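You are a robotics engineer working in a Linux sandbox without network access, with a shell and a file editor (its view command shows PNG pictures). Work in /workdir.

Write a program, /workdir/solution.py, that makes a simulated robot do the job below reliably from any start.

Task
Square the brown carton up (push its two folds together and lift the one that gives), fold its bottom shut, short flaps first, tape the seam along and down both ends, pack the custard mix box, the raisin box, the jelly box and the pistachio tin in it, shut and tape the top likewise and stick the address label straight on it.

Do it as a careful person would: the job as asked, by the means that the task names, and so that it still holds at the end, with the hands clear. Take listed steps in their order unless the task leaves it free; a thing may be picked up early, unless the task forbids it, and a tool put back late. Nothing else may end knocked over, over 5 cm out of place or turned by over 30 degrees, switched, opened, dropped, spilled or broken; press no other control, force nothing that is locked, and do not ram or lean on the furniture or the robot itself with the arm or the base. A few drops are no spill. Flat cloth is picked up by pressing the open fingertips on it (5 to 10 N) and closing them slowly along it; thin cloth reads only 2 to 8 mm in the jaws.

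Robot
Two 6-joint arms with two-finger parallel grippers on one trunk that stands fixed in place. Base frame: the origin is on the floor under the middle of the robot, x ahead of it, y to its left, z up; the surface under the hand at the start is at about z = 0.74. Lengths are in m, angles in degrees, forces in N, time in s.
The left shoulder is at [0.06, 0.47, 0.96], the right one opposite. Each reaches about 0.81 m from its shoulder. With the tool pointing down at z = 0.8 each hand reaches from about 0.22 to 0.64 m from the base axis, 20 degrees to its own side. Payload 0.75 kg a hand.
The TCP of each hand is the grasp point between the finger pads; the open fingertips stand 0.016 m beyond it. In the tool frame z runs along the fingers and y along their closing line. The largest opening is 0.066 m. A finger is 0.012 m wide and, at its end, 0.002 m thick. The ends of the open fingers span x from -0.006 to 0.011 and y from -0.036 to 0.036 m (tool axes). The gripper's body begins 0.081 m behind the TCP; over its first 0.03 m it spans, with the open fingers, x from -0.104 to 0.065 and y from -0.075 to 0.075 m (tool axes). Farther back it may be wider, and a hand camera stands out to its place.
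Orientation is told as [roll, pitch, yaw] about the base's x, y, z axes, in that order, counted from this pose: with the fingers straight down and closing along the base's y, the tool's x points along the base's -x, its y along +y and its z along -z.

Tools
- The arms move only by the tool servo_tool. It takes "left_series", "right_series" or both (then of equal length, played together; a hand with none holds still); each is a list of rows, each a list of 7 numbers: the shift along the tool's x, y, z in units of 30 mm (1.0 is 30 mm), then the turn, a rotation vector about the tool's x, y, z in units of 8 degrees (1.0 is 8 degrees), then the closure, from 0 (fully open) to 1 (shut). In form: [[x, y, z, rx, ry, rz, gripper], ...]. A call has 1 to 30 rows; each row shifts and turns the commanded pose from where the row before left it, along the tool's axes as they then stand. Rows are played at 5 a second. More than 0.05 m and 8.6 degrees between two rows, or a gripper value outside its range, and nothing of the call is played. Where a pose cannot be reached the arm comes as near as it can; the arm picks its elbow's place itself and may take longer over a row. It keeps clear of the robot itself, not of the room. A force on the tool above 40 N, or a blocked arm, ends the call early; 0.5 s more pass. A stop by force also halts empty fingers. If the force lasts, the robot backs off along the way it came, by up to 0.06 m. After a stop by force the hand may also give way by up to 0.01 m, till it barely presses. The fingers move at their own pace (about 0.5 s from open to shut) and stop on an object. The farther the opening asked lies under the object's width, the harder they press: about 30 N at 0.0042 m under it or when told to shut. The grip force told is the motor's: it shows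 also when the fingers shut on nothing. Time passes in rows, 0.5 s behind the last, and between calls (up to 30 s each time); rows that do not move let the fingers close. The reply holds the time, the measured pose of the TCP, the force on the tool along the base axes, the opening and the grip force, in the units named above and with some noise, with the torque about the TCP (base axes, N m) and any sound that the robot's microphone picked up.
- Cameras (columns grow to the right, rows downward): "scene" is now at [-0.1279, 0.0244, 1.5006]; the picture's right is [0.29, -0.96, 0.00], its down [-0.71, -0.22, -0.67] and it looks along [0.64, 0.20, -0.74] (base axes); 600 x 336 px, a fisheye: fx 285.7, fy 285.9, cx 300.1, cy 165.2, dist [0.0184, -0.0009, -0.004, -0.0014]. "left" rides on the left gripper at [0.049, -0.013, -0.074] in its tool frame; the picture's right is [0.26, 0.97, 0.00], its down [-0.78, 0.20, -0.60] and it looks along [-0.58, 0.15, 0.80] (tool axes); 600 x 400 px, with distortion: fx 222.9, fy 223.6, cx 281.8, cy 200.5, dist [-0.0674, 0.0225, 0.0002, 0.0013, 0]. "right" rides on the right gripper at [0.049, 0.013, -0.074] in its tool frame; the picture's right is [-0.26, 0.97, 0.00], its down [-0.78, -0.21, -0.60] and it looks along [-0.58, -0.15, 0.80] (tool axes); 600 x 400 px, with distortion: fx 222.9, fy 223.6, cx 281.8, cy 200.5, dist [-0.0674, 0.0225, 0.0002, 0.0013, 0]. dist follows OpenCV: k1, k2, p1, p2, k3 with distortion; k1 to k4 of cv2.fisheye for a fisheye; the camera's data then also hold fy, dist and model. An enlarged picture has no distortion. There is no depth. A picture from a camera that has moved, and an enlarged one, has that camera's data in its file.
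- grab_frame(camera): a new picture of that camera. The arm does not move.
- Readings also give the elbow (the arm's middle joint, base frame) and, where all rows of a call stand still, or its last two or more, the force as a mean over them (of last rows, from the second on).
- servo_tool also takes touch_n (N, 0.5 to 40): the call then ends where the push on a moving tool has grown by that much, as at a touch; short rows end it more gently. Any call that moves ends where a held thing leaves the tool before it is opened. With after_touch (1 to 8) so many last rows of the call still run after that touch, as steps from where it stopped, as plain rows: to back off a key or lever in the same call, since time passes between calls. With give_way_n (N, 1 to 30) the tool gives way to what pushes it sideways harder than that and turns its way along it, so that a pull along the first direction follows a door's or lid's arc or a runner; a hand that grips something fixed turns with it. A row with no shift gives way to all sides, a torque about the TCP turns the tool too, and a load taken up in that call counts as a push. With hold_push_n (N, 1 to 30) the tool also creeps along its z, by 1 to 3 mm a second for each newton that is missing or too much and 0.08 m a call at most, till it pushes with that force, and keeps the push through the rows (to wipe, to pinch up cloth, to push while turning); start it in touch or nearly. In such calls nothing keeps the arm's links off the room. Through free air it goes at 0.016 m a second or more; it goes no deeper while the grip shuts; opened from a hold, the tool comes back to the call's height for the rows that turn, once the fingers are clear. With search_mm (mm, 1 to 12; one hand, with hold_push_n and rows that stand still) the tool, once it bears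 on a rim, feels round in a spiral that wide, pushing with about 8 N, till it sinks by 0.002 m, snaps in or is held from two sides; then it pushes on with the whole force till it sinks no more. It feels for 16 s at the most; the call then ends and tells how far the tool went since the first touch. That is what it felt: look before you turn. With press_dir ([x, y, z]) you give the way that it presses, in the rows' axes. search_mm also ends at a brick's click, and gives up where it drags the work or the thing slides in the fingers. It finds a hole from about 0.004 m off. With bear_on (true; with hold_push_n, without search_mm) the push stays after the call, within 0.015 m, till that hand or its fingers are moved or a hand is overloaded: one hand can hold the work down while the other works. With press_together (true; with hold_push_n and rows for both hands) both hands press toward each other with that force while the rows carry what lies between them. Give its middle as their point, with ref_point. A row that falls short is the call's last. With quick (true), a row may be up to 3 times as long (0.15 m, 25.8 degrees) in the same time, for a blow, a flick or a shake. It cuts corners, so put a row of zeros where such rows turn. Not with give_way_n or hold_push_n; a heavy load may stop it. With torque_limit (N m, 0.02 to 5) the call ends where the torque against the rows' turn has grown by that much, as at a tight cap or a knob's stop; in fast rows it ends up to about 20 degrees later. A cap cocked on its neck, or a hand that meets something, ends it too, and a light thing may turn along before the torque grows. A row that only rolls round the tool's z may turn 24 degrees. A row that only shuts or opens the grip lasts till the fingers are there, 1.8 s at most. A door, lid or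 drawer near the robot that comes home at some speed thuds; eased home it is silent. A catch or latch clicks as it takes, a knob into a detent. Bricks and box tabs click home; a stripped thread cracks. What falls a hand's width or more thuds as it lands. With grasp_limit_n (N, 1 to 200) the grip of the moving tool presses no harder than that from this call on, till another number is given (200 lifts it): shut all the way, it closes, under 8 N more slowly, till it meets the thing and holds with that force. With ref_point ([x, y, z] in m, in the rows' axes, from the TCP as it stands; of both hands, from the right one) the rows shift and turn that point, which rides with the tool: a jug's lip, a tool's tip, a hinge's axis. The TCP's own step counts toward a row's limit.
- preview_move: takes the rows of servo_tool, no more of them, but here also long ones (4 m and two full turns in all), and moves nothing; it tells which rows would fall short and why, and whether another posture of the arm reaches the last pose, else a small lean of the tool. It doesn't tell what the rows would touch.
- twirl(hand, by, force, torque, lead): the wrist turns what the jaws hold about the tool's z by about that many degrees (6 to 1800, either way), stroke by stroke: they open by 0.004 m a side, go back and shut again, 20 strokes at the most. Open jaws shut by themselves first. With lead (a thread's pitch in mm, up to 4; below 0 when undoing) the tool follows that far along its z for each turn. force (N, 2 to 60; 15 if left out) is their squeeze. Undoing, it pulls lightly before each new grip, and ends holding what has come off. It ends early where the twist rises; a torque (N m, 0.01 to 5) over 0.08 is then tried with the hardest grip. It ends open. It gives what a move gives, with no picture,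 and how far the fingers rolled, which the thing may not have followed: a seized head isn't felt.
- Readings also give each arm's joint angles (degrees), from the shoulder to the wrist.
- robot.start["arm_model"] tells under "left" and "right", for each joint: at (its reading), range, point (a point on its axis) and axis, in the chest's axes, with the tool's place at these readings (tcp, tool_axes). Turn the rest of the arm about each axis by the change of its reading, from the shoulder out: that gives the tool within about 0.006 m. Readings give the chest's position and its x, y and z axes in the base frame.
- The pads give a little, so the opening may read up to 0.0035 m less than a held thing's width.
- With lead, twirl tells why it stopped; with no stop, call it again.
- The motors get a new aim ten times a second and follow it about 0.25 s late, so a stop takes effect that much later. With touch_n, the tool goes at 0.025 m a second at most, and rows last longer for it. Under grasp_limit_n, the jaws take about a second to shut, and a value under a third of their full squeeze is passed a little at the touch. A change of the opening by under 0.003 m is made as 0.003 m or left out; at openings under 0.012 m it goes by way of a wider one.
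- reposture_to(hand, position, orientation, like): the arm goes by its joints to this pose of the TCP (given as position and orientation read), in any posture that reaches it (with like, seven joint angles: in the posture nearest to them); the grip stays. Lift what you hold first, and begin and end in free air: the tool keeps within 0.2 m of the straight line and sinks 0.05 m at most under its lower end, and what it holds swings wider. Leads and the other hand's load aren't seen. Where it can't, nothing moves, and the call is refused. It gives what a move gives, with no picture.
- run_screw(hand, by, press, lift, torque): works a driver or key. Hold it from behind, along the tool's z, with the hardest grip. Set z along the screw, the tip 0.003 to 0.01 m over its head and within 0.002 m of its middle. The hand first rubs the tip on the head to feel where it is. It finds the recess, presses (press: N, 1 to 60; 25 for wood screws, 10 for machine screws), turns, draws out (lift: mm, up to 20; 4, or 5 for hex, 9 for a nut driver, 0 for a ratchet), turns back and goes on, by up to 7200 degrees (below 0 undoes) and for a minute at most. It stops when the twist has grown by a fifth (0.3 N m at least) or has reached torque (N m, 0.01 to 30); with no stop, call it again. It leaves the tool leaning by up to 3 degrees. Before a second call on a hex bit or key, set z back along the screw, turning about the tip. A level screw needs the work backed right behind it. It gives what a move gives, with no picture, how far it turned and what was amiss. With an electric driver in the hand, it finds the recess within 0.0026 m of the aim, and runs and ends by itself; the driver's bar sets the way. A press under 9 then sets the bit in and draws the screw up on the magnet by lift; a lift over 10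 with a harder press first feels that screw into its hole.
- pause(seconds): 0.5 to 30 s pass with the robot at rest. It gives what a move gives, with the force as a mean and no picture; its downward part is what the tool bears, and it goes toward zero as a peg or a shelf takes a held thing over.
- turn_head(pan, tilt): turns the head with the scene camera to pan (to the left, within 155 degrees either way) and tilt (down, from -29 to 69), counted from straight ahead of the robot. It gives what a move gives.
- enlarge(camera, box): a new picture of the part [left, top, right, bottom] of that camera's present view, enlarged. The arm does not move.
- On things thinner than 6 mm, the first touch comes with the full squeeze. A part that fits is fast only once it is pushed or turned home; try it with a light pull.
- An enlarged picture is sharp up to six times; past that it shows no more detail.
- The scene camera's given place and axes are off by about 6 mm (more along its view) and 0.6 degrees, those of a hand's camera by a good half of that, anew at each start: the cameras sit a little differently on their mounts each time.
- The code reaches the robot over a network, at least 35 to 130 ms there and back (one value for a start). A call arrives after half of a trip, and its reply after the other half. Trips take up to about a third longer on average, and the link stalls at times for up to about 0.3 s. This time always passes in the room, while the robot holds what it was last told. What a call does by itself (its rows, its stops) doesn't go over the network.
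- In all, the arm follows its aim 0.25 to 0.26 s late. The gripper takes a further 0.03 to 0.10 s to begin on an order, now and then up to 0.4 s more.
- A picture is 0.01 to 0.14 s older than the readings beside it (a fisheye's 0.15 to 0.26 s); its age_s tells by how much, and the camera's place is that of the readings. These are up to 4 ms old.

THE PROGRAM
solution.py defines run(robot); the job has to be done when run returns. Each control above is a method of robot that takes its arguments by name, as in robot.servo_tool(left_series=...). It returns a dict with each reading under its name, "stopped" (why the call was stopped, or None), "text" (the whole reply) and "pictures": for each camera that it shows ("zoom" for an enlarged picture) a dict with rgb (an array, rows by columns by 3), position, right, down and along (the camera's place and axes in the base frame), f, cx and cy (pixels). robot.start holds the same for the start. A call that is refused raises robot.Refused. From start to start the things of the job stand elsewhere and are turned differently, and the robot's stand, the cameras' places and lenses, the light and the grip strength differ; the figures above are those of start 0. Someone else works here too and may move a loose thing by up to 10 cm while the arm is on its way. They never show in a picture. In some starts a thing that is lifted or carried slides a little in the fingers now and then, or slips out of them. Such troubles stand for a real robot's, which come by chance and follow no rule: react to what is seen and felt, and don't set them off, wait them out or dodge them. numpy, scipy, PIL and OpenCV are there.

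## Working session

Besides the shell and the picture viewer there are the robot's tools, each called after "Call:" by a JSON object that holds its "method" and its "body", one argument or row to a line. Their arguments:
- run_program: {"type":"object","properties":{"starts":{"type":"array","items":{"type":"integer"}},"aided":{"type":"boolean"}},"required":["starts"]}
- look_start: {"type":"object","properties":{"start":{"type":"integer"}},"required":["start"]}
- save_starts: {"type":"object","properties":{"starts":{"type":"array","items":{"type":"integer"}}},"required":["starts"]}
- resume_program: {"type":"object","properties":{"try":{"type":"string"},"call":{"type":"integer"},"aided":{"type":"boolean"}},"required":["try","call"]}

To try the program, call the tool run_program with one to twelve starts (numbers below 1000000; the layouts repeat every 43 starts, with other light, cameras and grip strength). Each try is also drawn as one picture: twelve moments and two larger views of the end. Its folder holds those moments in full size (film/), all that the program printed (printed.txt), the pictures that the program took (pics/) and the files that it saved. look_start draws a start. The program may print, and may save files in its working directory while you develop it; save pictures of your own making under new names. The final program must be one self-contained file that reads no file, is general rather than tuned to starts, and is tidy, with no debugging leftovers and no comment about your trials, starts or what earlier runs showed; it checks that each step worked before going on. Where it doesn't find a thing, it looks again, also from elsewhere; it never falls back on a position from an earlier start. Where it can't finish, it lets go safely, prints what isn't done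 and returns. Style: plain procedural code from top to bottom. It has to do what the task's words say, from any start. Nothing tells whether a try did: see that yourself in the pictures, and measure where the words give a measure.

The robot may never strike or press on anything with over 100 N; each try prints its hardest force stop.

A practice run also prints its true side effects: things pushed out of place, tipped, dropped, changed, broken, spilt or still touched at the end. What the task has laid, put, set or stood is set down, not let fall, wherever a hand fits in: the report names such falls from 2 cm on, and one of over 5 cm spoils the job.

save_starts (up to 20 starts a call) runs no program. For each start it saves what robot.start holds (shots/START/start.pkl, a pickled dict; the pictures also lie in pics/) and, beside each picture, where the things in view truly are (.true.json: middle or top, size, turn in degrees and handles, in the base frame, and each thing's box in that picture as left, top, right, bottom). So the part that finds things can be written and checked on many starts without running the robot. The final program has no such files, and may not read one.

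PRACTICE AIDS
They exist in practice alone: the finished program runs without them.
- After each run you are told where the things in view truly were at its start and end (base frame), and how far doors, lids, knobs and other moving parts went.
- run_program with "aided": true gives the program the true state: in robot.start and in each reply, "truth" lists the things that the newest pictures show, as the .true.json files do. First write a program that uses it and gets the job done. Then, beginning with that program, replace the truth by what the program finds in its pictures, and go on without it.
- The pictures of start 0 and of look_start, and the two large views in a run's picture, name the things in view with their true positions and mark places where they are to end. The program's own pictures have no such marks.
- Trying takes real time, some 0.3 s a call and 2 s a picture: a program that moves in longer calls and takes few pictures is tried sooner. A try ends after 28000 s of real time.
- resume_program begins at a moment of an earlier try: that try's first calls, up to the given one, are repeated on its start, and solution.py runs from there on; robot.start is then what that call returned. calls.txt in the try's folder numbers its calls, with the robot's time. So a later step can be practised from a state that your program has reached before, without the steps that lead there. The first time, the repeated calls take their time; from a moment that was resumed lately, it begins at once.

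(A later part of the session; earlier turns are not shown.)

```bash
cd /workdir && cat s/60_label.py s/70_job.py s/25_survey.py
```

```text
# ---------------------------------------------------------------- the label
# Its place is the middle of its free end, and its heading points to the other end.

FEEDER, LABEL_PINCH = TABLE + 0.075, 0.017


def label_shape(place, height=FEEDER, slopes=(0, 0, 0)):
    """The label as three strips, each with its own slope."""
    end, along = frame_at(place, height)
    ends = np.cumsum([end] + [(along * cos(slope) - Z * sin(slope)) * 0.038 for slope in slopes], 0)
    return [('white', np.array([point + np.cross(Z, along) * v for point in pair for v in (-0.038, 0.038)]))
            for pair in zip(ends, ends[1:])]


def label_grip(hand, point, along, tilt, slip=np.zeros(3)):
    """The fingertips one over the other, pointing along the label; `slip` is their shift and turn in its plane."""
    frame = rot(np.cross(Z, along), tilt) @ rot(Z, heading(along))
    return point + frame @ vec(*slip[:2], 0), frame @ rot(Z, slip[2]) @ tool_axes(X, Y * SIDE[hand])


def label_skew(hand, place):
    """How far the hand turns from the label's length, so that its wrist bends to the side."""
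    bearing = heading(frame_at(place)[0] - shoulder(hand))
    return SIDE[hand] * np.clip(14 - SIDE[hand] * wrap(place[2] - bearing), 0, 30)


def take_label():
    """Pinches the end that juts out of the feeder and peels the label off."""
    def grip(hand, depth, up=0.0, tilt=22):
        end, along = frame_at(place, FEEDER)
        return label_grip(hand, end + along * depth + Z * up, along, tilt, vec(0, 0, label_skew(hand, place)))

    peel = ((0.016, 0.015, 18), (0.02, 0.03, 10), (0.028, 0.05, 8))
    place = find('label', label_shape, vec(0.53, 0.05, 0), reach=0.35)
    for _ in range(4):
        hand = 'left' if all(allowed(solve('left', grip('left', *stage))) for stage in ((0.02,), *peel)) else 'right'
        arms[hand]['grip'] = 0.0
        swing(**{hand: grip(hand, -0.05, 0.06)})
        move(**{hand: grip(hand, -0.012, 0.004)}, speed=0.015)
        settle(hand)
        if lies_at([close_up(grab('scene'), label_shape(place))], label_shape(place)):
            move(**{hand: grip(hand, 0.015)}, speed=0.008, touch_n=8)
            settle(hand)
            jaws(**{hand: 1}, grasp_limit_n=200)
            move(**{hand: [grip(hand, *stage) for stage in peel]}, speed=0.006, free=False)
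            move(**{hand: grip(hand, -0.12, 0.13, 8)}, speed=0.015)
            if not lies_at([close_up(grab('scene'), label_shape(place))], label_shape(place), 0.88):
                arms[hand]['holds'], state['label'] = 'label', (hand, label_skew(hand, place))
                return
            jaws(**{hand: 0})
        move(**{hand: grip(hand, -0.08, 0.08)}, speed=0.02)
        park(hand)
        place = find('label', label_shape, place)
    raise RuntimeError('the label cannot be taken from its feeder')


def stick_label(box, hand, skew):
    """Lays the label along the near half of the top; the other hand pins it there and presses it on."""
    other, side = HANDS[hand == 'left'], SIDE[hand]
    along = box['along'] * -side
    middle, slip = box_point(box, 0, -0.032, SHUT), vec(0, 0, skew)

    def hold(height, tilt, up=0.0):
        point = middle + along * (0.06 - np.sqrt(0.096 ** 2 - height ** 2)) + Z * (height + up)
        return {hand: label_grip(hand, point, along, tilt, slip)}

    def press(u):
        axes = leaning(along, 22 if other == 'right' else 42, box['along'])
        move(**{other: [shifted(other, Z * 0.012), (middle + along * u + Z * 0.014, axes)]}, speed=0.01, free=False, wait=0)
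        move(**{other: (middle + along * u, axes)}, speed=0.005, free=False, push={other: -Z * 8})

    swing(**hold(0.045, 8, 0.06))
    move(**hold(0.045, 8, 0.008), speed=0.012)
    settle(hand)
    tips = read_pose(hand)[0]
    wanted = vec(*(tips - along * LABEL_PINCH)[:2], heading(along), 24, 29)
    found = sight('scene', lambda numbers: label_shape(numbers, tips[2] + 0.003, (8, *numbers[3:])), wanted,
                  (0.004, 0.004, 6, 6, 6), 0.02, wanted[2] + np.arange(-24, 25, 6))
    if found is None:
        raise RuntimeError('the label is not seen in the hand')
    offset = rot(Z, -found[2]) @ (tips - frame_at(found)[0])
    slip = vec(offset[0] - LABEL_PINCH, offset[1], skew + wanted[2] - found[2])
    print('slip', slip)
    for height, tilt in ((0.045, 8), (0.03, 14), (0.018, 25), (0.009, 36)):
        move(**hold(height, tilt), speed=0.005, turn=3)
    arms[other]['grip'] = 0.35
    swing(**{other: (middle + along * 0.03 + Z * 0.06, leaning(along, 22 if other == 'right' else 42, box['along']))})
    for u in (0.045, 0.022, 0):
        press(u)
    release(hand, 0.8)
    move(**{hand: shifted(hand, Z * 0.012 - along * 0.03)}, speed=0.004, free=False)
    move(**{hand: shifted(hand, Z * 0.04 - along * 0.04)}, speed=0.015)
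    park(hand)
    for u in (-0.022, -0.047):
        press(u)
    back_off(other, 0.015)
    move(**{other: shifted(other, Z * 0.06)})
    park(other)


def check_label(box):
    end = box_point(box, 0.057, -0.032, SHUT)
    wanted = vec(*end[:2], heading(-box['along']))
    found = find('label', lambda place: label_shape(place, end[2]), wanted, reach=0.04)
    if abs(wrap(found[2] - wanted[2], 180)) > 6:
        raise RuntimeError('the label sits askew')
# ---------------------------------------------------------------- the job

BENCH, TIPPING = vec(0.375, -0.21, 122), vec(0.295, -0.17, 94)
AJAR = (80, 80, 72, 72)


def bring_to(goal):
    """Finds the carton and, unless it stands there, takes it to the goal."""
    for _ in range(4):
        box = find_again()
        if not box['lying'] and (np.abs(wrap(box['place'] - goal)) < (0.018, 0.018, 6)).all():
            brief('stands ' + fl(box))
            return box
        expect(goal, box['rim'], box['flaps'])
        if box['open']:
            stand_up(box, goal)
        else:
            slide(box, goal)
        park(*HANDS)
    raise RuntimeError('the carton cannot be brought into place')


def open_carton():
    place = state['places']['carton'] = lay_ready()
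    square_up(place)
    park(*HANDS)
    middle, along = frame_at(place)
    rim = middle + along * (0.075 - fold_travel(place)) - np.cross(along, Z) * WALL / 2
    find_carton((vec(*rim[:2], heading(along)), BOTTOM_UP, (0, 0, 0, 0), True))
    brief('lying ' + fl('bottom'))


def shut_and_tape():
    box = bring_to(BENCH)
    if box['open']:
        fold_short_flaps(box)
        expect(box['place'], box['rim'], (55, 55, 0, 0))
        expect(box['place'], box['rim'], AJAR)
        fold_long_flaps(box)
    take_over_seam(box)
    park('right')
    box = find_carton((box['place'], box['rim'], (), False))
    expect(box['place'], box['rim'], AJAR)
    take_gun()
    tape_right_end(box)
    hold_corner(box)
    tape_left_end(box)
    put_gun_back()
    back_off('left', 0.05)
    release('left')
    park(*HANDS)
    if not is_taped(find_carton((box['place'], box['rim'], (), False))):
        raise RuntimeError('the tape leaves part of the seam bare')
    brief('sealed ' + fl(state['box']))


def turn_over():
    if not find_again()['lying']:
        box = bring_to(TIPPING)
        rim = box['centre'] + np.cross(box['along'], Z) * 0.105
        expect(vec(*rim[:2], box['place'][2]), UPRIGHT, lying=True)
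        tip_over(box)
        park(*HANDS)
        if not find_again()['lying']:
            raise RuntimeError('the carton has not tipped over')
    brief('tipped ' + fl('top'))


def make_ready_for_packing():
    box = bring_to(BENCH)
    expect(box['place'], UPRIGHT, (0, 0, -20, -25))
    spread_flaps(box)
    park(*HANDS)
    if find_again()['flaps'][2:].max() > -8:
        raise RuntimeError('the long flaps do not stay open')


def fetch_label():
    bring_to(BENCH)
    take_label()


def label_carton():
    hand, skew = state['label']
    if arms[hand]['holds']:
        stick_label(find_again(), hand, skew)
    check_label(find_again())
    print(lab())


def let_go(hand):
    """Sets down what the hand holds, but for the label, or notes where it was lost, and draws the hand back."""
    aim_at_reading(hand)
    holds, (x, y, z) = arms[hand]['holds'], arms[hand]['aim'][0]
    if holds == 'label':
        move(**{hand: shifted(hand, Z * 0.05)}, speed=0.01)
    elif holds == 'tape gun' and read_gap(hand) > 0.012:
        move(right=shifted(hand, Z * max(0.01, GUN_WAY[2] + 0.05 - z)), speed=0.015)
        put_gun_back()
    elif holds in GOODS:
        move(**{hand: shifted(hand, Z * max(0.01, TABLE + 0.24 - z))}, speed=0.015)
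        if read_gap(hand) > 0.012:
            hand_over(hand, holds)
        else:
            release(hand)
            state['goods'][holds] = vec(x, y, 0, TABLE)
            state['dropped'].add(holds)
    else:
        release(hand, min(arms[hand]['grip'], 0.65))
        back_off(hand, 0.03)
        move(**{hand: shifted(hand, Z * 0.02)})


def attempt(name, step, *details):
    """Does a step, and tells whether it got through without trouble."""
    try:
        step(*details)
        return True
    except (RuntimeError, state['robot'].Refused) as trouble:
        print(f'TROUBLE [{CALL[0]}] {name}: {trouble}', where())
        return False


def recover():
    for hand in HANDS[::-1]:
        any(attempt(f'draw the {hand} hand back', let_go, hand) for _ in range(3))
    if any(attempt('move the arms aside', park, *HANDS) for _ in range(2)):
        for hand in HANDS:
            attempt(f'steady the {hand} arm', reposture, hand, arms[hand]['joints'])


def achieve(name, step, *details):
    """Does a step, and begins it anew where it goes wrong."""
    for _ in range(4):
        if attempt(name, step, *details):
            return True
        recover()
    return False


STEPS = [('find the things', survey), ('square the carton up', open_carton), ('shut and tape the bottom', shut_and_tape),
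         ('turn the carton over', turn_over), ('stand the carton open', make_ready_for_packing),
         *[('pack the ' + name, pack, name) for name in GOODS], ('shut and tape the top', shut_and_tape),
         ('take the label', fetch_label), ('stick the label on', label_carton)]
# ---------------------------------------------------------------- the things and the first survey
# A place on the table is (x, y, heading).

GOODS = {'custard mix box': ('yellow', (0.095, 0.052, 0.042)), 'pistachio tin': ('green', (0.055, 0.055, 0.043)),
         'jelly box': ('red', (0.078, 0.05, 0.028)), 'raisin box': ('purple', (0.072, 0.046, 0.03))}
BOARD = TABLE + 0.01
PARKED = {'left': (vec(0.33, 0.5, 1.0), DOWN), 'right': (vec(0.3, -0.64, 1.0), DOWN)}


def park(*hands):
    swing(**{hand: PARKED[hand] for hand in hands})


def frame_at(place, height=TABLE):
    """Middle and lengthwise direction of a thing at that place."""
    return vec(place[0], place[1], height), vec(cos(place[2]), sin(place[2]), 0)


def goods_size(name):
    """Length, width and height of a thing as it lies."""
    return vec(*GOODS[name][1])[[0, 2, 1] if name in state['on_side'] else [0, 1, 2]]


def goods_shape(name, place, foot):
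    colour, size = GOODS[name][0], goods_size(name)
    top, along = frame_at(place, foot + size[2])
    lit = size - vec(0.0008, 0.0008, 0.002)
    return [(colour, drum(top, Z, lit[0] / 2 - 0.001, lit[2] - 0.001) if 'tin' in name else block(top, along, lit))]


def flat_shape(place):
    """The place is the middle between the two folds, and its heading points to the left one."""
    middle, along = frame_at(place)
    panels = ((0.13, (0, 0.004), (0.179, 0.004)), (0.127, (0.03, 0.01), (0.179, 0.005)), (0.13, (-0.182, 0.011), (0.03, 0.012)))
    return [('brown', np.array([middle + along * u + np.cross(along, Z) * v + Z * z for u, z in ends for v in (-half, half)]))
            for half, *ends in panels]


def gun_shape(middle, axes):
    x, y, z = axes.T
    handle = np.array([middle + x * a + y * b + z * c
                       for a in (-0.1525, -0.0255) for b in (-0.0273, -0.0066) for c in (-0.014, 0.016)])
    return [('orange', drum(middle + x * 0.0364 + y * 0.0096 + z * 0.027, z, 0.0525, 0.0485)), ('red', handle)]


def lying_gun(place):
    return gun_shape(vec(place[0], place[1], TABLE + 0.029), rot(Z, place[2]))


def survey_poses(hand, targets, count):
    """Poses that look at the targets from postures as unlike each other as may be."""
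    options = []
    for target in targets:
        for bearing in range(0, 360, 45):
            for rise in (45, 72):
                for roll in range(20, 360, 60):
                    pose = looking_at(hand, target, rot(Z, bearing) @ (X * cos(rise) + Z * sin(rise)), 0.28, rot(Z, roll) @ X)
                    q = solve(hand, pose)
                    if (allowed(q) and 28 < q[4] < 112 and 40 < q[2] < 135 and np.abs(q[[3, 5]]).max() < 130
                            and 0.22 < pose[0][0] < 0.52 and clears(hand, q)):
                        options.append((q * (2, 2, 2, 1, 1, 0.6), pose))
    chosen = [min(options, key=lambda option: option[0][3] ** 2 + option[0][5] ** 2)]
    while len(chosen) < count:
        chosen.append(max(options, key=lambda option: min(np.linalg.norm(option[0] - q) for q, _ in chosen)))
    return [pose for _, pose in sorted(chosen, key=lambda option: option[0][5])]


def shape_of(name, place):
    if name in GOODS:
        return goods_shape(name, place, BOARD)
    return flat_shape(place) if name == 'carton' else lying_gun(place)


def find_thing(name, near=None):
    """Place of a thing as it lies at the start, sought near its last place or over its part of the table."""
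    region, reach, headings = {'carton': ((0.4, -0.15, 90), 0.3, range(0, 180, 6)),
                               'tape gun': ((0.45, -0.52, 0), 0.3, range(0, 360, 10))
                               }.get(name, ((0.38, 0.2, 0), 0.33, range(0, 180, 10)))
    guess, reach = (vec(*region), reach) if near is None else (near, 0.13)
    return find(name, lambda place: shape_of(name, place), guess, reach=reach, headings=headings)


def calibrate(pictures, places):
    """Finds how the joints and the cameras stand off their readings, and with that the places of the things."""
    def unpack(numbers):
        return (dict(zip(HANDS, numbers[:12].reshape(2, 6))), dict(zip(HANDS + ('scene',), numbers[12:30].reshape(3, 6))),
                dict(zip(places, numbers[30:].reshape(-1, 3))))

    def scene(numbers):
        offsets, mounts, spots = unpack(numbers)
        shape = [solid for name, place in spots.items() for solid in shape_of(name, place)]
        return [(placed(p, mounts[p['camera']], offsets.get(p['camera'])), shape) for p in pictures]

    guess = np.concatenate([np.zeros(30)] + list(places.values()))
    spread = ([0.4, 0.4, 0.4, 1, 1.5, 3.5] * 2 + ([0.002] * 3 + [0.3] * 3) * 2 + [0.005] * 3 + [0.5] * 3
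              + [0.01, 0.01, 5] * len(places))
    numbers, share, _ = fit(scene, guess, spread, (0.025, 0.02, 0.012, 0.008, 0.005, 0.004))
    return unpack(numbers), share


def survey():
    """Finds the things, and looks at them with both hands to learn where the hands truly are."""
    park(*HANDS)
    turn_head(-4, 52)
    places = {name: find_thing(name) for name in (*GOODS, 'carton', 'tape gun')}
    for _ in range(3):
        goods = vec(*np.mean([places[name][:2] for name in GOODS], 0), BOARD + 0.02)
        carton, gun = frame_at(places['carton'])[0], frame_at(places['tape gun'], TABLE + 0.03)[0]
        pictures = []
        for hand, targets in (('left', [goods, (goods + carton) / 2]), ('right', [carton, gun, (goods + carton) / 2])):
            for pose in survey_poses(hand, targets, 7):
                swing(**{hand: pose}, wait=3)
                pictures.append(grab(hand))
            park(hand)
        whole = grab('scene')
        pictures += [enlarge(whole, goods, 0.19), enlarge(whole, carton, 0.24), enlarge(whole, gun, 0.19)]
        moved = [name for name in places if not lies_at(pictures[-3:], shape_of(name, places[name]))]
        places.update({name: find_thing(name, places[name]) for name in moved})
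        if moved:
            continue
        (offsets, mounts, spots), share = calibrate(pictures, places)
        print('CAL', share, offsets, mounts)
        if share > 0.55:
            state.update(mounts=mounts, places=spots, goods={name: np.append(spots[name], BOARD) for name in GOODS})
            for hand in HANDS:
                arms[hand].update(offset=offsets[hand], joints=arms[hand]['joints'] + offsets[hand])
                arms[hand]['aim'] = chain(hand, arms[hand]['joints'])[0]
            return
    raise RuntimeError('the pictures of the hands and the head do not agree')


def lies_at(pictures, shape, least=0.35):
    """Whether the pictures show the shape where it is thought to be."""
    shift, share, count = measure(pictures, lambda shift: [(colour, corners + vec(*shift, 0)) for colour, corners in shape],
                                  (0, 0), (0.005, 0.005), (0.006, 0.004))
    print('  lies', np.round(shift * 1000, 1), round(share, 2), count)
    return share > least and count > 10 and np.linalg.norm(shift) < 0.004
```

```bash
cd /workdir && cat s/20_vision.py dbg.py tail.py b.py x/k.py x/a.py ed.py
```

```text
# ---------------------------------------------------------------- seeing
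# A shape is a list of (colour, corners) pairs, each a convex solid.

HUES = {'brown': (67, 13, 0.24), 'yellow': (82, 9, 0.6), 'red': (36, 12, 0.45), 'orange': (67, 12, 0.62),
        'green': (150, 32, 0.16), 'purple': (-31, 35, 0.14)}
TURNS = np.arange(-42, 43, 6)


def in_view(picture, points):
    height, width = picture['rgb'].shape[:2]
    pixels = project(picture, points)
    offset = points - picture['position']
    ahead = offset @ picture['along'] > 0.25 * np.linalg.norm(offset, axis=-1)
    return pixels, ahead & (pixels > 0).all(-1) & (pixels < (width - 1, height - 1)).all(-1)


def sample(image, pixels):
    flat = pixels.reshape(-1, 2)
    return ndimage.map_coordinates(image, [flat[:, 1], flat[:, 0]], order=1, cval=np.nan).reshape(pixels.shape[:-1])


def table_colour(picture):
    grid = np.stack(np.meshgrid(np.arange(0.22, 0.62, 0.01), np.arange(-0.55, 0.45, 0.01), [TABLE]), -1).reshape(-1, 3)
    pixels, seen = in_view(picture, grid)
    if seen.sum() < 40:
        return vec(215, 182, 146)
    colours = picture['rgb'][pixels[seen, 1].astype(int), pixels[seen, 0].astype(int)].astype(float)
    return np.median(colours[colours.min(1) >= 0.8 * np.percentile(colours.min(1), 95)], 0)


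def develop(picture, white=None):
    """Adds hue, saturation and brightness, all counted from the colour of the table."""
    picture = dict(picture, white=table_colour(picture) if white is None else white)
    light = cv2.GaussianBlur(picture['rgb'].astype(np.float32), (0, 0), 0.7) / picture['white'].astype(np.float32)
    red, green, blue = np.moveaxis(np.log(light + 0.04), -1, 0)
    a, b = (red - green) / 2 ** 0.5, (red + green - 2 * blue) / 6 ** 0.5
    picture.update(hue=np.degrees(np.arctan2(b, a)), saturation=np.hypot(a, b), value=light.max(-1), pale=light.min(-1))
    return picture


def likeness(picture, colour):
    """How much each pixel looks like that colour, 0 to 1."""
    if colour == 'white':
        return np.clip(picture['pale'] / 0.3 - 1, 0, 1) * np.clip(2 - picture['saturation'] / 0.11, 0, 1)
    if colour not in picture:
        hue, spread, strength = HUES[colour]
        picture[colour] = (np.clip(2 - np.abs(wrap(picture['hue'] - hue)) / spread * 1.2, 0, 1)
                           * np.clip(picture['saturation'] / strength * 1.3 - 0.55, 0, 1)
                           * np.clip(picture['value'] / 0.06 - 1, 0, 1))
        if colour == 'brown':
            picture[colour] *= np.clip((0.75 - picture['saturation']) / 0.1, 0, 1)
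    return picture[colour]


def block(middle, along, size):
    """Corners of an upright block with its top's middle at that point."""
    return np.array([middle + along * size[0] * a + np.cross(along, Z) * size[1] * b - Z * size[2] * c
                     for a in (-0.5, 0.5) for b in (-0.5, 0.5) for c in (0, 1)])


def drum(middle, axis, radius, length):
    """Corners of a cylinder that reaches from that point against its axis."""
    spoke = unit(np.cross(axis, vec(0.6, 0.7, 0.4))) * radius
    ring = np.array([middle + spoke * cos(a) + np.cross(axis, spoke) * sin(a) for a in range(0, 360, 15)])
    return np.vstack([ring, ring - axis * length])


def contour(picture, shape, spacing):
    """Points along the shape's outline, as (solid, corner, next corner, share), with their outward normals."""
    hulls, found, normals = [], [], []
    for _, corners in shape:
        offset = corners - picture['position']
        flat = np.stack([offset @ picture['right'], offset @ picture['down']], -1)
        flat = (flat / np.maximum(offset @ picture['along'], 0.01)[:, None] * picture['f']).astype(np.float32)
        hulls.append((flat, cv2.convexHull(flat, returnPoints=False)[:, 0]))
    for number, (flat, order) in enumerate(hulls):
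        corners = shape[number][1]
        for i, j in zip(order, np.roll(order, -1)):
            count = min(40, max(1, int(np.linalg.norm(flat[j] - flat[i]) / spacing)))
            shares = (np.arange(count) + 0.5) / count
            points = corners[i] + shares[:, None] * (corners[j] - corners[i])
            pixels, seen = in_view(picture, points)
            way = project(picture, points + (corners[j] - corners[i]) * 0.01) - pixels
            normal = way[:, ::-1] * (1, -1) / (np.linalg.norm(way, axis=1, keepdims=True) + 1e-9)
            depths = (corners[[i, j]] - picture['position']) @ picture['along']
            for share, out, inside in zip(shares, normal, seen):
                k = share * depths[1] / (depths[0] + share * (depths[1] - depths[0]))
                spot = tuple(map(float, flat[i] + k * (flat[j] - flat[i]) + out * 2))
                if inside and not any(cv2.pointPolygonTest(other[hull], spot, False) > 0
                                      for n, (other, hull) in enumerate(hulls) if n != number):
                    found.append((number, i, j, share))
                    normals.append(out)
    return found, np.array(normals).reshape(-1, 2)


def contour_points(shape, found):
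    first = np.cumsum([0] + [len(corners) for _, corners in shape])
    corners = np.vstack([corners for _, corners in shape])
    number, i, j = np.array(found)[:, :3].astype(int).T
    share = np.array(found)[:, 3:]
    return corners[first[number] + i] * (1 - share) + corners[first[number] + j] * share


def match_edges(picture, shape, reach):
    """For each point of the outline, the nearby pixel where the shape's colour ends."""
    depth = np.linalg.norm(shape[0][1].mean(0) - picture['position'])
    found, normals = contour(picture, shape, max(2.5, 0.004 * picture['f'] / depth))
    if not found:
        return [], normals, normals, 0
    points = contour_points(shape, found)
    pixels = project(picture, points)
    scale = picture['f'] / np.linalg.norm(points - picture['position'], axis=1)
    reach = np.maximum(2.0, reach * scale)
    steps = np.arange(-np.ceil(reach.max()) - 4, np.ceil(reach.max()) + 4.1, 0.5)
    lines = pixels[:, None] + normals[:, None] * steps[:, None]
    profiles = np.zeros(lines.shape[:2])
    for number, (colour, _) in enumerate(shape):
        mine = np.array([entry[0] == number for entry in found])
        profiles[mine] = sample(likeness(picture, colour), lines[mine])
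    fall = -ndimage.gaussian_filter1d(profiles, 2.4, order=1, mode='nearest') * 6
    score = np.nan_to_num(fall) * (np.abs(steps) <= reach[:, None]) * (1 - 0.3 * np.abs(steps) / reach[:, None])
    best = np.clip(score.argmax(1), 1, len(steps) - 8)
    rows = np.arange(len(found))
    before, peak, after = (np.nan_to_num(fall[rows, best + k]) for k in (-1, 0, 1))
    offset = steps[best] + 0.25 * np.clip((after - before) / np.maximum(2 * peak - before - after, 1e-6), -1, 1)
    lit = sample(picture['value'], lines[rows, best + 7]) > 0.3
    hidden = ~(sample(picture['value'], pixels + normals * 3) > 0.3)
    if shape[0][0] == 'white':
        lit, hidden = True, ~(sample(picture['value'], pixels - normals * 3) > 0.3)
    good = (peak > 0.35) & lit
    return ([entry for entry, keep in zip(found, good) if keep], (normals / np.hypot(0.8, 0.0011 * scale)[:, None])[good],
            (pixels + normals * offset[:, None])[good], int((good | ~hidden).sum()))


def fit(scene, guess, spread, reaches=(0.02, 0.012, 0.006, 0.004)):
    """Moves the numbers of a scene, a function that gives (picture, shape) pairs, till the outlines fit.

    Gives the numbers, and the share and the count of the outline's visible points that lie on an edge.
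    """
    guess, spread = np.array(guess, float), np.array(spread, float)
    numbers, close, visible = guess, 0, 1
    for reach in reaches:
        matches = [match_edges(picture, shape, reach) for picture, shape in scene(numbers)]

        def misses(values):
            return np.concatenate([np.zeros(0)] + [
                ((project(picture, contour_points(shape, found)) - targets) * normals).sum(1)
                for (picture, shape), (found, normals, targets, _) in zip(scene(values), matches) if found])

        now = misses(numbers)
        slopes = np.column_stack([(misses(numbers + step * 0.01) - now) / 0.01 for step in np.diag(spread)])
        for _ in range(5):
            weights = 0.3 / (1 + (now / (reach * 200)) ** 2)
            step = np.linalg.solve(slopes.T @ (slopes * weights[:, None]) + np.eye(len(guess)),
                                   slopes.T @ (now * weights) + (numbers - guess) / spread)
            numbers = numbers - step * spread
            now = misses(numbers)
        close, visible = int((np.abs(now) < 1.5).sum()), max(1, sum(match[3] for match in matches))
    return numbers, close / visible, close


def search(picture, shape_at, middle, reach, headings):
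    """The places within reach where the shape's colours fill its outline best, one for each heading, best first."""
    eye, found = picture['position'], []
    corners = np.vstack([corners for _, corners in shape_at(vec(*middle[:2], headings[0]))])
    level, size = corners[:, 2].mean(), np.linalg.norm(corners[:, :2] - middle[:2], axis=1).max() * 1.7
    cell = max(size / 45, reach / 120)
    half, span = int(size / cell), int(reach / cell)
    marks = np.arange(-half - span, half + span + 1) * cell
    grid = np.stack(np.meshgrid(middle[0] + marks, middle[1] + marks, [level], indexing='ij'), -1)[:, :, 0]
    pixels, seen = in_view(picture, grid)
    within = (np.linalg.norm(grid[..., :2] - middle[:2], axis=-1) < reach) & (np.abs(grid[..., 0] - 0.42) < 0.23)
    plans = {}
    for angle in headings:
        masks, scores = {}, 0
        for colour, corners in shape_at(vec(*middle[:2], angle)):
            cast = eye[:2] + (corners - eye)[:, :2] * (level - eye[2]) / (corners[:, 2:] - eye[2])
            cells = np.round((cast - middle[:2])[:, ::-1] / cell + half).astype(np.int32)
            cv2.fillConvexPoly(masks.setdefault(colour, np.zeros((2 * half + 1,) * 2, np.float32)), cv2.convexHull(cells), 1)
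        for colour, mask in masks.items():
            if colour not in plans:
                plans[colour] = (np.nan_to_num(sample(likeness(picture, colour), pixels)) * seen).astype(np.float32)
            ring = cv2.dilate(mask, np.ones((9, 9))) - np.max(list(masks.values()), 0)
            ring = np.maximum(ring, 0)
            scores = scores + cv2.filter2D(plans[colour], -1, mask / mask.sum() - 0.7 * ring / ring.sum()) / len(masks)
        best = np.unravel_index(np.where(within, scores, -1).argmax(), scores.shape)
        found.append((scores[best], vec(*grid[best][:2], angle)))
    return sorted(found, key=lambda entry: -entry[0])


def spot(picture, shape_at, middle, reach, headings):
    """Where the shape roughly is in this picture, or None."""
    for _ in range(2):
        score, middle = search(picture, shape_at, middle, reach, headings)[0]
        reach = min(reach, 0.05)
    return middle if score > 0.15 else None


def close_up(picture, shape):
    corners = np.vstack([corners for _, corners in shape])
    middle = (corners.min(0) + corners.max(0)) / 2
    return enlarge(picture, middle, np.linalg.norm(corners - middle, axis=1).max() + 0.03)


def measure(pictures, shape_at, guess, spread, reaches=(0.014, 0.008, 0.005, 0.003)):
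    return fit(lambda numbers: [(picture, shape_at(numbers)) for picture in pictures], guess, spread, reaches)


def match(camera, shape_at, guess, spread, reach, headings):
    """The numbers of a shape, which begin with its place, from one new picture, and how well they fit."""
    picture = grab(camera)
    place = spot(picture, lambda place: shape_at(np.append(place, guess[3:])), guess, reach, headings)
    if place is None:
        return guess, 0
    guess = np.append(place, guess[3:])
    if camera == 'scene':
        picture = close_up(picture, shape_at(guess))
    numbers, share, count = measure([picture], shape_at, guess, spread)
    seen(picture, shape_at, numbers, share, count)
    return numbers, share * (count > 10)


def sight(camera, shape_at, guess, spread, reach, headings, least=0.4):
    """As `match`, but only the numbers, and None if the shape isn't seen well."""
    numbers, share = match(camera, shape_at, guess, spread, reach, headings)
    return numbers if share > least else None


def find(what, shape_at, guess, spread=(0.01, 0.01, 5), reach=0.13, headings=None, least=0.4):
    """Looks with the head; if that fails, again with the arms aside, and then with a hand's camera."""
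    headings = guess[2] + TURNS if headings is None else headings
    numbers = sight('scene', shape_at, guess, spread, reach, headings, least)
    if numbers is None:
        park(*[hand for hand in HANDS if not arms[hand]['holds']])
        numbers = sight('scene', shape_at, guess, spread, reach + 0.08, headings, least)
    for hand in HANDS[::1 if guess[1] > 0 else -1]:
        if numbers is None and not arms[hand]['holds']:
            point = vec(guess[0], guess[1], TABLE + 0.05)
            view = looking_at(hand, point, unit(shoulder(hand) - point + Z * 0.9), 0.4, point - shoulder(hand))
            if allowed(solve(hand, view)):
                swing(**{hand: view}, wait=3)
                numbers = sight(hand, shape_at, guess, spread, reach, headings, least + 0.2)
                park(hand)
    if numbers is None:
        raise RuntimeError(f'the {what} is not to be seen')
    return numbers


def looking_at(hand, point, back, distance, side):
    """The pose whose camera looks at a point from the direction `back`, with the camera's side towards `side`."""
    camera, view = vec(0.049, -0.013 * SIDE[hand], -0.074 - TIP), vec(-0.58, 0.15 * SIDE[hand], 0.8)
    axes = tool_axes(-back, side) @ tool_axes(view, X).T
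    return point + unit(back) * distance - axes @ camera, axes

# ======== debugging layer
import pickle, traceback, copy
np.set_printoptions(precision=4, suppress=True, linewidth=220)
_log=open('log.txt','w'); _dat=open('dat.pkl','wb'); TR={}; CALL=[0]
def print(*a):
    _log.write(' '.join(str(x) for x in a)+'\n'); _log.flush()
class Spy:
    def __init__(s,r): s.r=r; s.start=r.start; s.Refused=r.Refused; s.take(r.start)
    def take(s,r):
        if 'truth' in r: TR.update({t['name']:t for t in r['truth']})
    def __getattr__(s,n):
        def f(**k):
            dump()
            r=getattr(s.r,n)(**k); CALL[0]+=1; s.take(r)
            short=[(a,b) for a,b in r.items() if 'out of reach' in a]
            if short: print('SHORT',CALL[0],short)
            if r.get('stopped'): print('STOP',CALL[0],r['stopped'][:110])
            std=('heard','right joints','left joints','time_s','left_','right_','chest','head','pictures','text','truth','stopped','taken')
            o={a:b for a,b in r.items() if not a.startswith(std+('stops so far',))}
            if o and n!='enlarge': print('   R',CALL[0],str(o)[:200])
            return r
        return f
def dump():
    if 'reply' in state:
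        keep={k:v for k,v in state.items() if k not in('robot','reply') and not k.startswith('pic')}
        pickle.dump((CALL[0],copy.deepcopy(arms),{k:v for k,v in state['reply'].items() if k not in('pictures','text','arm_model')},dict(TR),keep),_dat); _dat.flush()
LAST={}
def ints(v): return ','.join(str(int(round(x))) for x in v)
def brief(tag=''):
    s=f'[{CALL[0]}] {tag}'
    for h in HANDS:
        p,R=read_pose(h); c=arms[h]['aim']
        if np.linalg.norm(LAST.get(h,0)-c[0])>1e-4: s+=f' |{h[0]} '+ints((p-Z*TABLE)*1000)+' e'+ints((p-c[0])*1000)+' F'+ints(read_force(h))
        LAST[h]=c[0]
    print(s)
def T(n=''): return TR['brown carton'+(' '+n if n else '')]
def has(n): return 'brown carton '+n in TR
def wall():
    for n,t in TR.items():
        if 'wall' in n: return t['now'] if 'back' not in n else round(180-t['now'],1)
def fl(w='bottom'):
    if isinstance(w,dict): w='top' if w['rim']<.15 else 'bottom'
    if not has('inside'): return ''
    return ' '.join(f"{n[0]}={T(n+f' {w} flap')['now']:.0f}" for n in('left','right','front','back') if has(n+f' {w} flap'))+f" w={wall()} c={ints(vec(*T('inside')['top'])*1000)} {T('inside')['yaw']:.0f}"
def truebox():
    t=T('inside'); u=vec(-cos(t['yaw']),-sin(t['yaw']),0); u*=np.sign(u[1]); c=vec(*t['top']); c[2]=TABLE
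    return c+u*(-.075*cos(wall())),u,np.cross(u,Z)
def tr(*names):
    for n,t in TR.items():
        if not names or any(x in n for x in names): print('   T',{k:v for k,v in t.items() if k not in('box','shut_open','moves')})
def shot(point,half=70,cam='scene'):
    p=grab(cam); return enlarge(p,point,half/p['f']*np.linalg.norm(point-p['position']))
def restore():
    if 'SAVED' in globals():
        a,k,t=pickle.loads(bytes.fromhex(SAVED)); [arms[h].update(a[h]) for h in a]; state.update(k)
        for n,v in t.items(): TR.setdefault(n,v)
def tbox(rim):
    c,u,_=truebox(); return dict(centre=c,along=u,rim=rim)

NSEEN=[0]
def seen(p,shape_at,numbers,share,count):
    shape=shape_at(numbers); im=p['rgb'].copy(); f,n=contour(p,shape,4)
    if f:
        for u,v in project(p,contour_points(shape,f)): cv2.circle(im,(int(round(u)),int(round(v))),1,(0,255,255),-1)
    NSEEN[0]+=1; cv2.imwrite(f'seen_{NSEEN[0]:02}.jpg',im[...,::-1]); numbers=np.array(numbers)
    print(f'[{CALL[0]}] seen {NSEEN[0]} {p["camera"]}',ints(numbers[:2]*1000),np.round(numbers[2:],1),f'{share:.2f}',count)

def gun_note(tag):
    if 'red tape gun' not in TR or 'box' not in state: return brief(tag)
    t=TR['red tape gun']; c=vec(*t['centre']); d=unit(c-vec(*t['handles'][0])); P,R=read_pose('right'); hint=R@held_gun(state['gun'])[1][:,2]; best=None
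    for a in np.arange(0,360,.5):
        n=rot(d,a)@unit(np.cross(d,X+Y*.1)); gx=rot(n,-10.3)@d
        e=abs(np.degrees(np.arccos(np.clip(n[2],-1,1)))-t['tilt'])+2*(1-n@hint)+abs(wrap(heading(gx)-t['yaw'],180))*.02
        if best is None or e<best[0]: best=(e,np.column_stack([gx,np.cross(n,gx),n]))
    M=best[1]; b,u,a=truebox(); o=c+M@ROLLER-b-Z*state['box']['rim']; e=P-arms['right']['aim'][0]; E=np.array([u,a,Z])
    print(f"[{CALL[0]}] {tag} true={ints(E@o*1000)} dR={ints(rotvec((R@held_gun(state['gun'])[1]).T@M))} c={ints(b[:2]*1000)}")

def run(robot):
    robot=Spy(robot)
    try:
        wake_up(robot); restore(); main()
    except Exception: print(traceback.format_exc()[-800:])
    dump()
    if not state.get('keep'): robot.r.turn_head(pan=150,tilt=-20)
#!/usr/bin/env python3
"""b.py EXPERIMENT [RUN CALL]: build solution.py; CALL counts as in the log of that run; prints the resume arguments"""
import sys,glob,pickle,os,re
def rundir(n): return glob.glob(f"/workdir/runs/{n}" if "_" in n else f"/workdir/runs/{int(n):03d}_*")[0]
def load(n):
    f=open(rundir(n)+'/dat.pkl','rb'); o=[]
    while True:
        try: o.append(pickle.load(f))
        except EOFError: return o
def offset(n):
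    m=re.search(r'^BASE=(\d+)',open(rundir(n)+'/solution.py').read(),re.M); return int(m.group(1)) if m else 0
def sources(): return ''.join(open(f).read()+'\n\n' for f in sorted(glob.glob('/workdir/s/*.py')))
if __name__=='__main__':
    src=sources()+open('dbg.py').read()
    for f in sys.argv[1].split(','): src+=open('x/'+f+'.py').read()
    if len(sys.argv)>2:
        assert int(sys.argv[3])<=load(sys.argv[2])[-1][0], 'beyond the end'
        d=[x for x in load(sys.argv[2]) if x[0]<=int(sys.argv[3])][-1]; base=offset(sys.argv[2])+int(sys.argv[3])
        src+=f"\nBASE={base}\nSAVED='{pickle.dumps((d[1],d[4],d[3])).hex()}'\n"; pickle.dump(d,open('/tmp/from.pkl','wb'))
        print('resume',os.path.basename(rundir(sys.argv[2])),base)
    elif os.path.exists('/tmp/from.pkl'): os.remove('/tmp/from.pkl')
    src+=open('tail.py').read(); compile(src,'s','exec'); open('solution.py','w').write(src)
def where(): return '<'.join(f'{f.name}:{f.lineno}' for f in traceback.extract_tb(__import__('sys').exc_info()[2])[::-1][:5])
def inbox(n):
    t=TR[n]; c,u,a=truebox(); o=vec(*t['centre'])-c; return f"IN {n[:4]} uvz={ints(vec(o@u,o@a,o[2])*1000)} yaw={wrap(t['yaw']-heading(u),180):.0f} tilt={t.get('tilt')}"
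def lab():
    t=TR['address label']; c,u,a=truebox(); o=vec(*t['centre'])-c
    return f"LAB uvz={ints(vec(o@u,o@a,o[2])*1000)} yaw={wrap(t['yaw']-heading(u),90):.0f} tilt={t.get('tilt')} z={t['foot_top_z']} c={ints(c[:2]*1000)}"
def stages(a=0,b=99):
    for i,s in list(enumerate(STEPS))[a:b]:
        print(f'== {i} {s[0]} [{CALL[0]}] t={state["reply"]["time_s"]}')
        if not achieve(*s): print('GAVE UP'); return
    print(f'== END [{CALL[0]}] t={state["reply"]["time_s"]}'); state['keep']=True
def main(): stages()
import glob
def rep(old,new,count=1):
    hits=[f for f in sorted(glob.glob('/workdir/s/*.py')) if old in open(f).read()]
    n=sum(open(f).read().count(old) for f in hits)
    assert n==count,(n,old)
    for f in hits:
        s=open(f).read(); open(f,'w').write(s.replace(old,new))
def fn(name,new):
    import re
    for f in sorted(glob.glob('/workdir/s/*.py')):
        s=open(f).read(); m=re.search(r'^def '+name+r'\(.*?(?=^\S|\Z)',s,re.S|re.M)
        if m:
            m=re.search(r'^def '+name+r'\([^\n]*\n(?:(?:[ \t][^\n]*)?\n)*',s,re.M)
            tail='\n\n' if m.end()<len(s) else ''
            open(f,'w').write(s[:m.start()]+(new.strip('\n')+'\n'+tail if new.strip() else '')+s[m.end():]); return
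    raise KeyError(name)
```

```bash
cd /workdir && ls runs | tail -15 && for s in 3 4 16; do echo "=== $s"; grep -n -E 'sq |TROUBLE|^flat|== ' runs/089_start$s/log.txt | head -60 | cut -c1-170; done
```

```text
086_start6
087_start6
088_start14
089_start10
089_start11
089_start12
089_start13
089_start14
089_start16
089_start18
089_start3
089_start4
089_start6
089_start7
089_start8
=== 3
1:== 0 find the things [0] t=0.0
15:== 1 square the carton up [51] t=97.7
18:flat [ 0.4402 -0.2096 81.6847] -0.002551532505927545 goal [ 0.37 -0.22 93.  ] 0.019098460274367346
24:flat [ 0.3773 -0.2206 91.5256] 0.01912048003879896 goal [ 0.37 -0.22 93.  ] 0.019098460274367346
26:[77] sq 0 3 w=2.0 span=363 |l 375,-35,3 e3,3,2 F-5,13,9 |r 381,-398,5 e-2,3,-1 F0,-5,2
27:[78] sq 0 14 w=2.0 span=362 |l 376,-36,3 e3,3,2 F-5,23,10 |r 380,-398,5 e-2,2,-1 F-1,-16,0
28:[79] sq 9 14 w=2.0 span=362 |l 376,-37,3 e4,2,2 F-3,21,10 |r 382,-398,31 e0,1,2 F3,-16,-3
29:[80] sq 20 11 w=2.0 span=363 |l 376,-37,3 e4,2,2 F-6,21,10 |r 383,-395,59 e1,-4,1 F5,-14,-2
30:[81] sq 30 9 w=2.0 span=363 |l 376,-37,3 e4,2,2 F-3,18,10 |r 385,-391,82 e3,-10,1 F0,-16,0
31:[84] sq 0 3 w=2.0 span=362 |l 375,-35,2 e3,3,1 F-6,14,10 |r 383,-397,4 e1,3,0 F1,-3,0
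32:[85] sq 0 17 w=2.0 span=361 |l 377,-37,3 e4,2,2 F-5,26,11 |r 381,-398,4 e-1,2,0 F1,-20,1
33:[86] sq 9 17 w=2.0 span=361 |l 377,-38,3 e5,1,2 F-4,24,11 |r 382,-398,30 e0,1,2 F3,-19,1
34:[87] sq 20 14 w=2.0 span=361 |l 377,-38,3 e5,1,2 F-5,24,10 |r 383,-395,58 e1,-3,2 F5,-17,-2
35:[88] sq 30 12 w=2.0 span=362 |l 377,-38,3 e5,1,2 F-3,19,5 |r 386,-390,82 e4,-10,1 F1,-20,2
36:[91] sq 0 3 w=2.0 span=362 |l 375,-35,3 e3,3,2 F-6,11,8 |r 382,-398,8 e0,3,0 F2,-4,2
37:[92] sq 0 20 w=2.0 span=362 |l 377,-37,3 e4,1,2 F-7,33,13 |r 381,-399,8 e-1,2,0 F0,-24,1
38:[93] sq 9 20 w=12.5 span=360 |l 378,-38,3 e5,0,2 F-6,28,10 |r 383,-397,35 e1,1,4 F4,-21,-2
39:[94] sq 20 17 w=23.9 span=355 |l 378,-39,3 e5,0,2 F-4,25,11 |r 383,-389,63 e1,3,5 F4,-16,2
40:[95] sq 30 15 w=34.5 span=348 |l 379,-40,3 e6,-1,2 F-3,18,0 |r 383,-378,87 e2,3,6 F0,-14,4
41:[96] sq 45 6 w=48.3 span=334 |l 376,-49,3 e4,1,-1 F-3,12,1 |r 382,-364,115 e0,1,3 F0,-5,0
42:[97] sq 54 4 w=57.6 span=322 |l 377,-81,5 e3,1,-2 F-4,12,0 |r 382,-378,129 e0,0,1 F-1,-3,0
43:[98] sq 62 4 w=66.2 span=308 |l 378,-109,7 e3,0,-1 F1,3,0 |r 382,-387,139 e0,0,1 F-1,-4,2
44:[99] sq 75 3 w=77.4 span=288 |l 372,-125,6 e-3,-1,-3 F4,-3,-4 |r 380,-373,151 e-1,-1,0 F4,-3,-2
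45:[100] sq 90 3 w=92.0 span=258 |l 371,-129,7 e-4,-2,-2 F4,-3,-4 |r 380,-340,156 e-1,-1,0 F0,-2,-2
46:[101] sq 98 3 w=96.4 span=250 |l 378,-123,5 e3,2,-4 F4,-2,-4 |r 382,-324,154 e2,-6,0 F-1,-4,-2
49:== 2 shut and tape the bottom [115] t=224.6
123:== 3 turn the carton over [244] t=481.2
140:== 4 stand the carton open [292] t=543.5
157:== 5 pack the custard mix box [329] t=603.0
172:== 6 pack the pistachio tin [364] t=681.3
187:== 7 pack the jelly box [401] t=767.3
202:== 8 pack the raisin box [437] t=842.8
217:== 9 shut and tape the top [473] t=930.6
283:== 10 take the label [582] t=1153.8
289:== 11 stick the label on [596] t=1171.3
296:== END [629] t=1224.2
=== 4
1:== 0 find the things [0] t=0.0
15:== 1 square the carton up [50] t=107.1
18:flat [ 0.4098 -0.208  96.355 ] -0.00733538962382814 goal [ 0.36 -0.24 93.  ] 0.01921247341794874
24:flat [ 0.363  -0.2348 92.9749] 0.02002042260629302 goal [ 0.36 -0.24 93.  ] 0.01921247341794874
26:[76] sq 0 3 w=2.0 span=362 |l 355,-50,1 e1,3,0 F-5,12,8 |r 371,-411,5 e-1,4,-1 F1,-3,1
27:[77] sq 0 14 w=2.0 span=361 |l 356,-51,1 e2,2,0 F-7,28,10 |r 370,-412,6 e-3,3,0 F2,-16,-1
28:[78] sq 9 14 w=2.0 span=361 |l 356,-51,1 e3,2,0 F-7,25,10 |r 371,-411,31 e-1,2,2 F4,-16,-3
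29:[79] sq 20 11 w=2.0 span=361 |l 356,-52,1 e3,2,0 F-4,18,13 |r 371,-408,59 e-1,-2,2 F4,-14,0
30:[80] sq 30 9 w=2.0 span=362 |l 356,-51,1 e3,2,0 F-5,19,6 |r 375,-403,83 e4,-9,2 F0,-17,1
31:[83] sq 0 3 w=2.0 span=361 |l 356,-50,1 e2,3,0 F-6,16,9 |r 371,-410,3 e-1,5,-1 F2,-3,0
32:[84] sq 0 17 w=2.0 span=359 |l 357,-51,1 e3,2,0 F-7,28,12 |r 371,-410,4 e-2,4,0 F2,-22,1
33:[85] sq 9 17 w=2.0 span=360 |l 358,-51,1 e4,2,0 F-5,26,9 |r 371,-410,30 e-1,3,2 F3,-18,-3
34:[86] sq 20 14 w=2.0 span=360 |l 358,-51,1 e4,2,0 F-6,26,11 |r 371,-407,58 e-1,-1,2 F4,-18,0
35:[87] sq 30 12 w=2.0 span=360 |l 358,-51,1 e4,2,0 F-5,23,6 |r 376,-402,83 e4,-7,3 F2,-20,2
36:[90] sq 0 3 w=2.0 span=361 |l 356,-50,1 e2,3,0 F-3,12,7 |r 372,-411,7 e-1,4,-1 F1,-4,1
37:[91] sq 0 20 w=2.0 span=360 |l 357,-51,1 e3,2,0 F-5,30,10 |r 370,-411,7 e-3,4,-1 F0,-24,1
38:[92] sq 9 20 w=2.0 span=360 |l 357,-51,2 e4,2,1 F-4,29,9 |r 370,-410,34 e-2,3,2 F3,-21,-3
39:[93] sq 20 17 w=2.0 span=361 |l 357,-52,2 e4,1,1 F-5,26,12 |r 372,-407,62 e0,-2,3 F4,-21,1
40:[94] sq 30 15 w=2.0 span=361 |l 357,-52,2 e4,1,1 F-4,22,6 |r 375,-403,85 e4,-8,3 F1,-23,3
41:TROUBLE [95] square the carton up: the fold does not give square_up:995<open_carton:1734<attempt:1826
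44:flat [ 0.3589 -0.2307 93.2553] 0.01573861979820551 goal [ 0.36 -0.24 93.  ] 0.01921247341794874
46:[116] sq 0 3 w=2.0 span=362 |l 352,-46,1 e3,3,0 F-6,13,9 |r 368,-407,6 e-1,3,0 F0,-2,1
47:[117] sq 0 14 w=2.0 span=361 |l 352,-47,2 e4,2,1 F-5,23,10 |r 367,-407,6 e-3,3,0 F0,-16,0
48:[118] sq 9 14 w=2.0 span=361 |l 353,-48,1 e4,1,0 F-5,22,9 |r 367,-407,32 e-2,2,2 F3,-15,-3
49:[119] sq 20 11 w=2.0 span=361 |l 353,-48,1 e4,1,0 F-4,19,8 |r 366,-404,59 e-2,-3,1 F2,-14,-2
50:[120] sq 30 9 w=2.0 span=361 |l 353,-48,1 e4,1,0 F-5,16,2 |r 372,-399,84 e4,-9,3 F1,-16,0
51:[123] sq 0 3 w=2.0 span=362 |l 352,-46,2 e4,3,1 F-5,11,9 |r 367,-407,5 e-2,4,1 F1,-2,1
52:[124] sq 0 17 w=2.0 span=360 |l 353,-47,2 e4,2,1 F-6,28,11 |r 366,-406,5 e-3,4,1 F2,-19,1
53:[125] sq 9 17 w=2.0 span=360 |l 353,-47,2 e5,2,1 F-6,27,10 |r 366,-406,30 e-3,3,3 F3,-18,-2
54:[126] sq 20 14 w=2.0 span=360 |l 353,-47,2 e4,2,1 F-5,24,9 |r 366,-402,58 e-2,-1,2 F3,-16,-1
55:[127] sq 30 12 w=2.0 span=360 |l 353,-47,2 e5,2,1 F-5,23,8 |r 369,-398,83 e1,-7,3 F2,-20,2
56:[130] sq 0 3 w=2.0 span=361 |l 351,-46,1 e3,3,0 F-5,13,9 |r 367,-407,9 e-3,4,1 F-1,-1,2
57:[131] sq 0 20 w=2.2 span=360 |l 353,-48,2 e5,1,1 F-4,29,12 |r 366,-408,9 e-3,2,1 F0,-24,1
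58:[132] sq 9 20 w=12.3 span=358 |l 354,-50,2 e5,-1,1 F-3,26,10 |r 367,-406,35 e-2,2,4 F2,-21,-1
59:[133] sq 20 17 w=23.5 span=354 |l 354,-50,2 e5,-1,1 F-5,26,7 |r 366,-398,63 e-2,3,4 F4,-17,1
60:[134] sq 30 15 w=34.0 span=347 |l 354,-50,2 e5,-1,1 F-6,21,-1 |r 366,-386,87 e-1,5,5 F1,-13,4
61:[135] sq 45 6 w=49.6 span=331 |l 351,-62,3 e2,0,-1 F-4,11,1 |r 366,-372,117 e-1,3,4 F0,-5,0
62:[136] sq 54 4 w=58.5 span=319 |l 352,-94,4 e0,1,-3 F-3,11,0 |r 366,-387,130 e-2,3,3 F-1,-2,-2
63:[137] sq 62 4 w=66.9 span=306 |l 353,-123,6 e0,-1,-3 F-3,8,1 |r 367,-397,141 e-2,3,2 F0,-3,-2
64:[138] sq 75 3 w=76.2 span=289 |l 353,-138,3 e-1,0,-6 F4,-5,-6 |r 366,-386,152 e-2,1,1 F4,-3,-1
65:[139] sq 90 3 w=92.4 span=257 |l 352,-142,6 e-2,-1,-3 F1,0,0 |r 363,-351,156 e-2,2,0 F4,-2,-1
66:[140] sq 98 3 w=96.2 span=250 |l 359,-136,4 e5,4,-5 F3,0,-4 |r 364,-335,155 e0,-3,0 F0,-5,-1
71:TROUBLE [167] square the carton up: the carton is not to be seen find:655<find_carton:840<open_carton:1738<attempt:1826
77:flat [ 0.412  -0.3784  4.0376] -0.2645418593124512 goal [ 0.36 -0.24 93.  ] 0.01921247341794874
78:TROUBLE [195] square the carton up: the left hand cannot reach [ 0.402 -0.235  0.865] swing:291<carry_flat:901<lay_ready:946<open_carton:1733<attempt:1826
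84:flat [ 0.412  -0.3784  4.0184] -0.264565251701784 goal [ 0.36 -0.24 93.  ] 0.01921247341794874
85:TROUBLE [223] square the carton up: the left hand cannot reach [ 0.402 -0.235  0.865] swing:291<carry_flat:901<lay_ready:946<open_carton:1733<attempt:1826
=== 16
1:== 0 find the things [0] t=0.0
15:== 1 square the carton up [54] t=109.3
18:flat [ 0.3932 -0.1288 85.9477] 0.02320891529846575 goal [ 0.39 -0.13 93.  ] 0.020162381127917295
20:[64] sq 0 3 w=2.0 span=363 |l 407,56,1 e1,4,0 F-2,8,7 |r 380,-305,7 e0,3,1 F-4,-3,4
21:[65] sq 0 14 w=2.0 span=363 |l 408,56,1 e2,4,0 F-4,21,8 |r 380,-306,7 e0,3,1 F-3,-15,1
22:[66] sq 9 14 w=2.0 span=363 |l 408,56,1 e2,3,0 F-3,21,7 |r 381,-304,32 e0,2,3 F3,-14,-4
23:[67] sq 20 11 w=2.0 span=363 |l 408,56,1 e2,3,0 F-2,18,10 |r 382,-302,59 e1,-3,2 F0,-14,-2
24:[68] sq 30 9 w=2.0 span=363 |l 408,56,1 e2,3,0 F-6,18,4 |r 386,-298,82 e4,-10,1 F-2,-16,1
25:[71] sq 0 3 w=2.0 span=362 |l 405,55,1 e-1,2,0 F-4,8,6 |r 381,-306,5 e0,2,1 F-3,-6,1
26:[72] sq 0 17 w=2.0 span=362 |l 406,55,1 e0,2,0 F-5,27,10 |r 381,-306,5 e0,2,1 F-5,-22,1
27:[73] sq 9 17 w=12.0 span=360 |l 406,54,1 e0,2,0 F-3,23,8 |r 380,-304,30 e0,3,3 F3,-17,-2
28:[74] sq 20 14 w=23.4 span=356 |l 406,54,1 e0,1,0 F-4,21,10 |r 380,-297,59 e-1,3,3 F-2,-14,0
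29:[75] sq 30 12 w=35.5 span=347 |l 407,53,2 e1,0,1 F-3,16,-1 |r 382,-283,87 e0,5,6 F0,-10,2
30:[76] sq 45 6 w=54.7 span=319 |l 397,31,6 e-8,-9,2 F-2,7,0 |r 379,-268,114 e-4,6,2 F-2,-3,-1
31:[77] sq 54 4 w=58.0 span=313 |l 398,4,7 e-5,-4,0 F-3,7,0 |r 379,-285,129 e-3,3,1 F2,-2,-2
32:[78] sq 62 4 w=40.8 span=296 |l 392,-27,10 e-9,-8,2 F-4,6,1 |r 377,-294,138 e-5,3,0 F4,0,-2
33:[79] sq 75 3 w=38.4 span=281 |l 394,-39,9 e-6,-4,0 F0,1,0 |r 378,-283,148 e-4,1,-2 F0,-2,-3
34:[80] sq 90 3 w=41.8 span=259 |l 394,-40,7 e-5,-2,-2 F-1,2,1 |r 384,-250,158 e-1,-1,2 F-2,-1,-2
35:[81] sq 98 3 w=56.9 span=250 |l 399,-35,5 e-1,2,-4 F-1,3,0 |r 389,-235,155 e2,-6,0 F-4,-7,3
40:TROUBLE [108] square the carton up: the carton is not to be seen find:655<find_carton:840<open_carton:1738<attempt:1826
45:TROUBLE [134] square the carton up: the carton is not to be seen find:655<find_thing:745<find_flat:871<lay_ready:942<open_carton:1733
50:TROUBLE [160] square the carton up: the carton is not to be seen find:655<find_thing:745<find_flat:871<lay_ready:942<open_carton:1733
55:TROUBLE [186] square the carton up: the carton is not to be seen find:655<find_thing:745<find_flat:871<lay_ready:942<open_carton:1733
```

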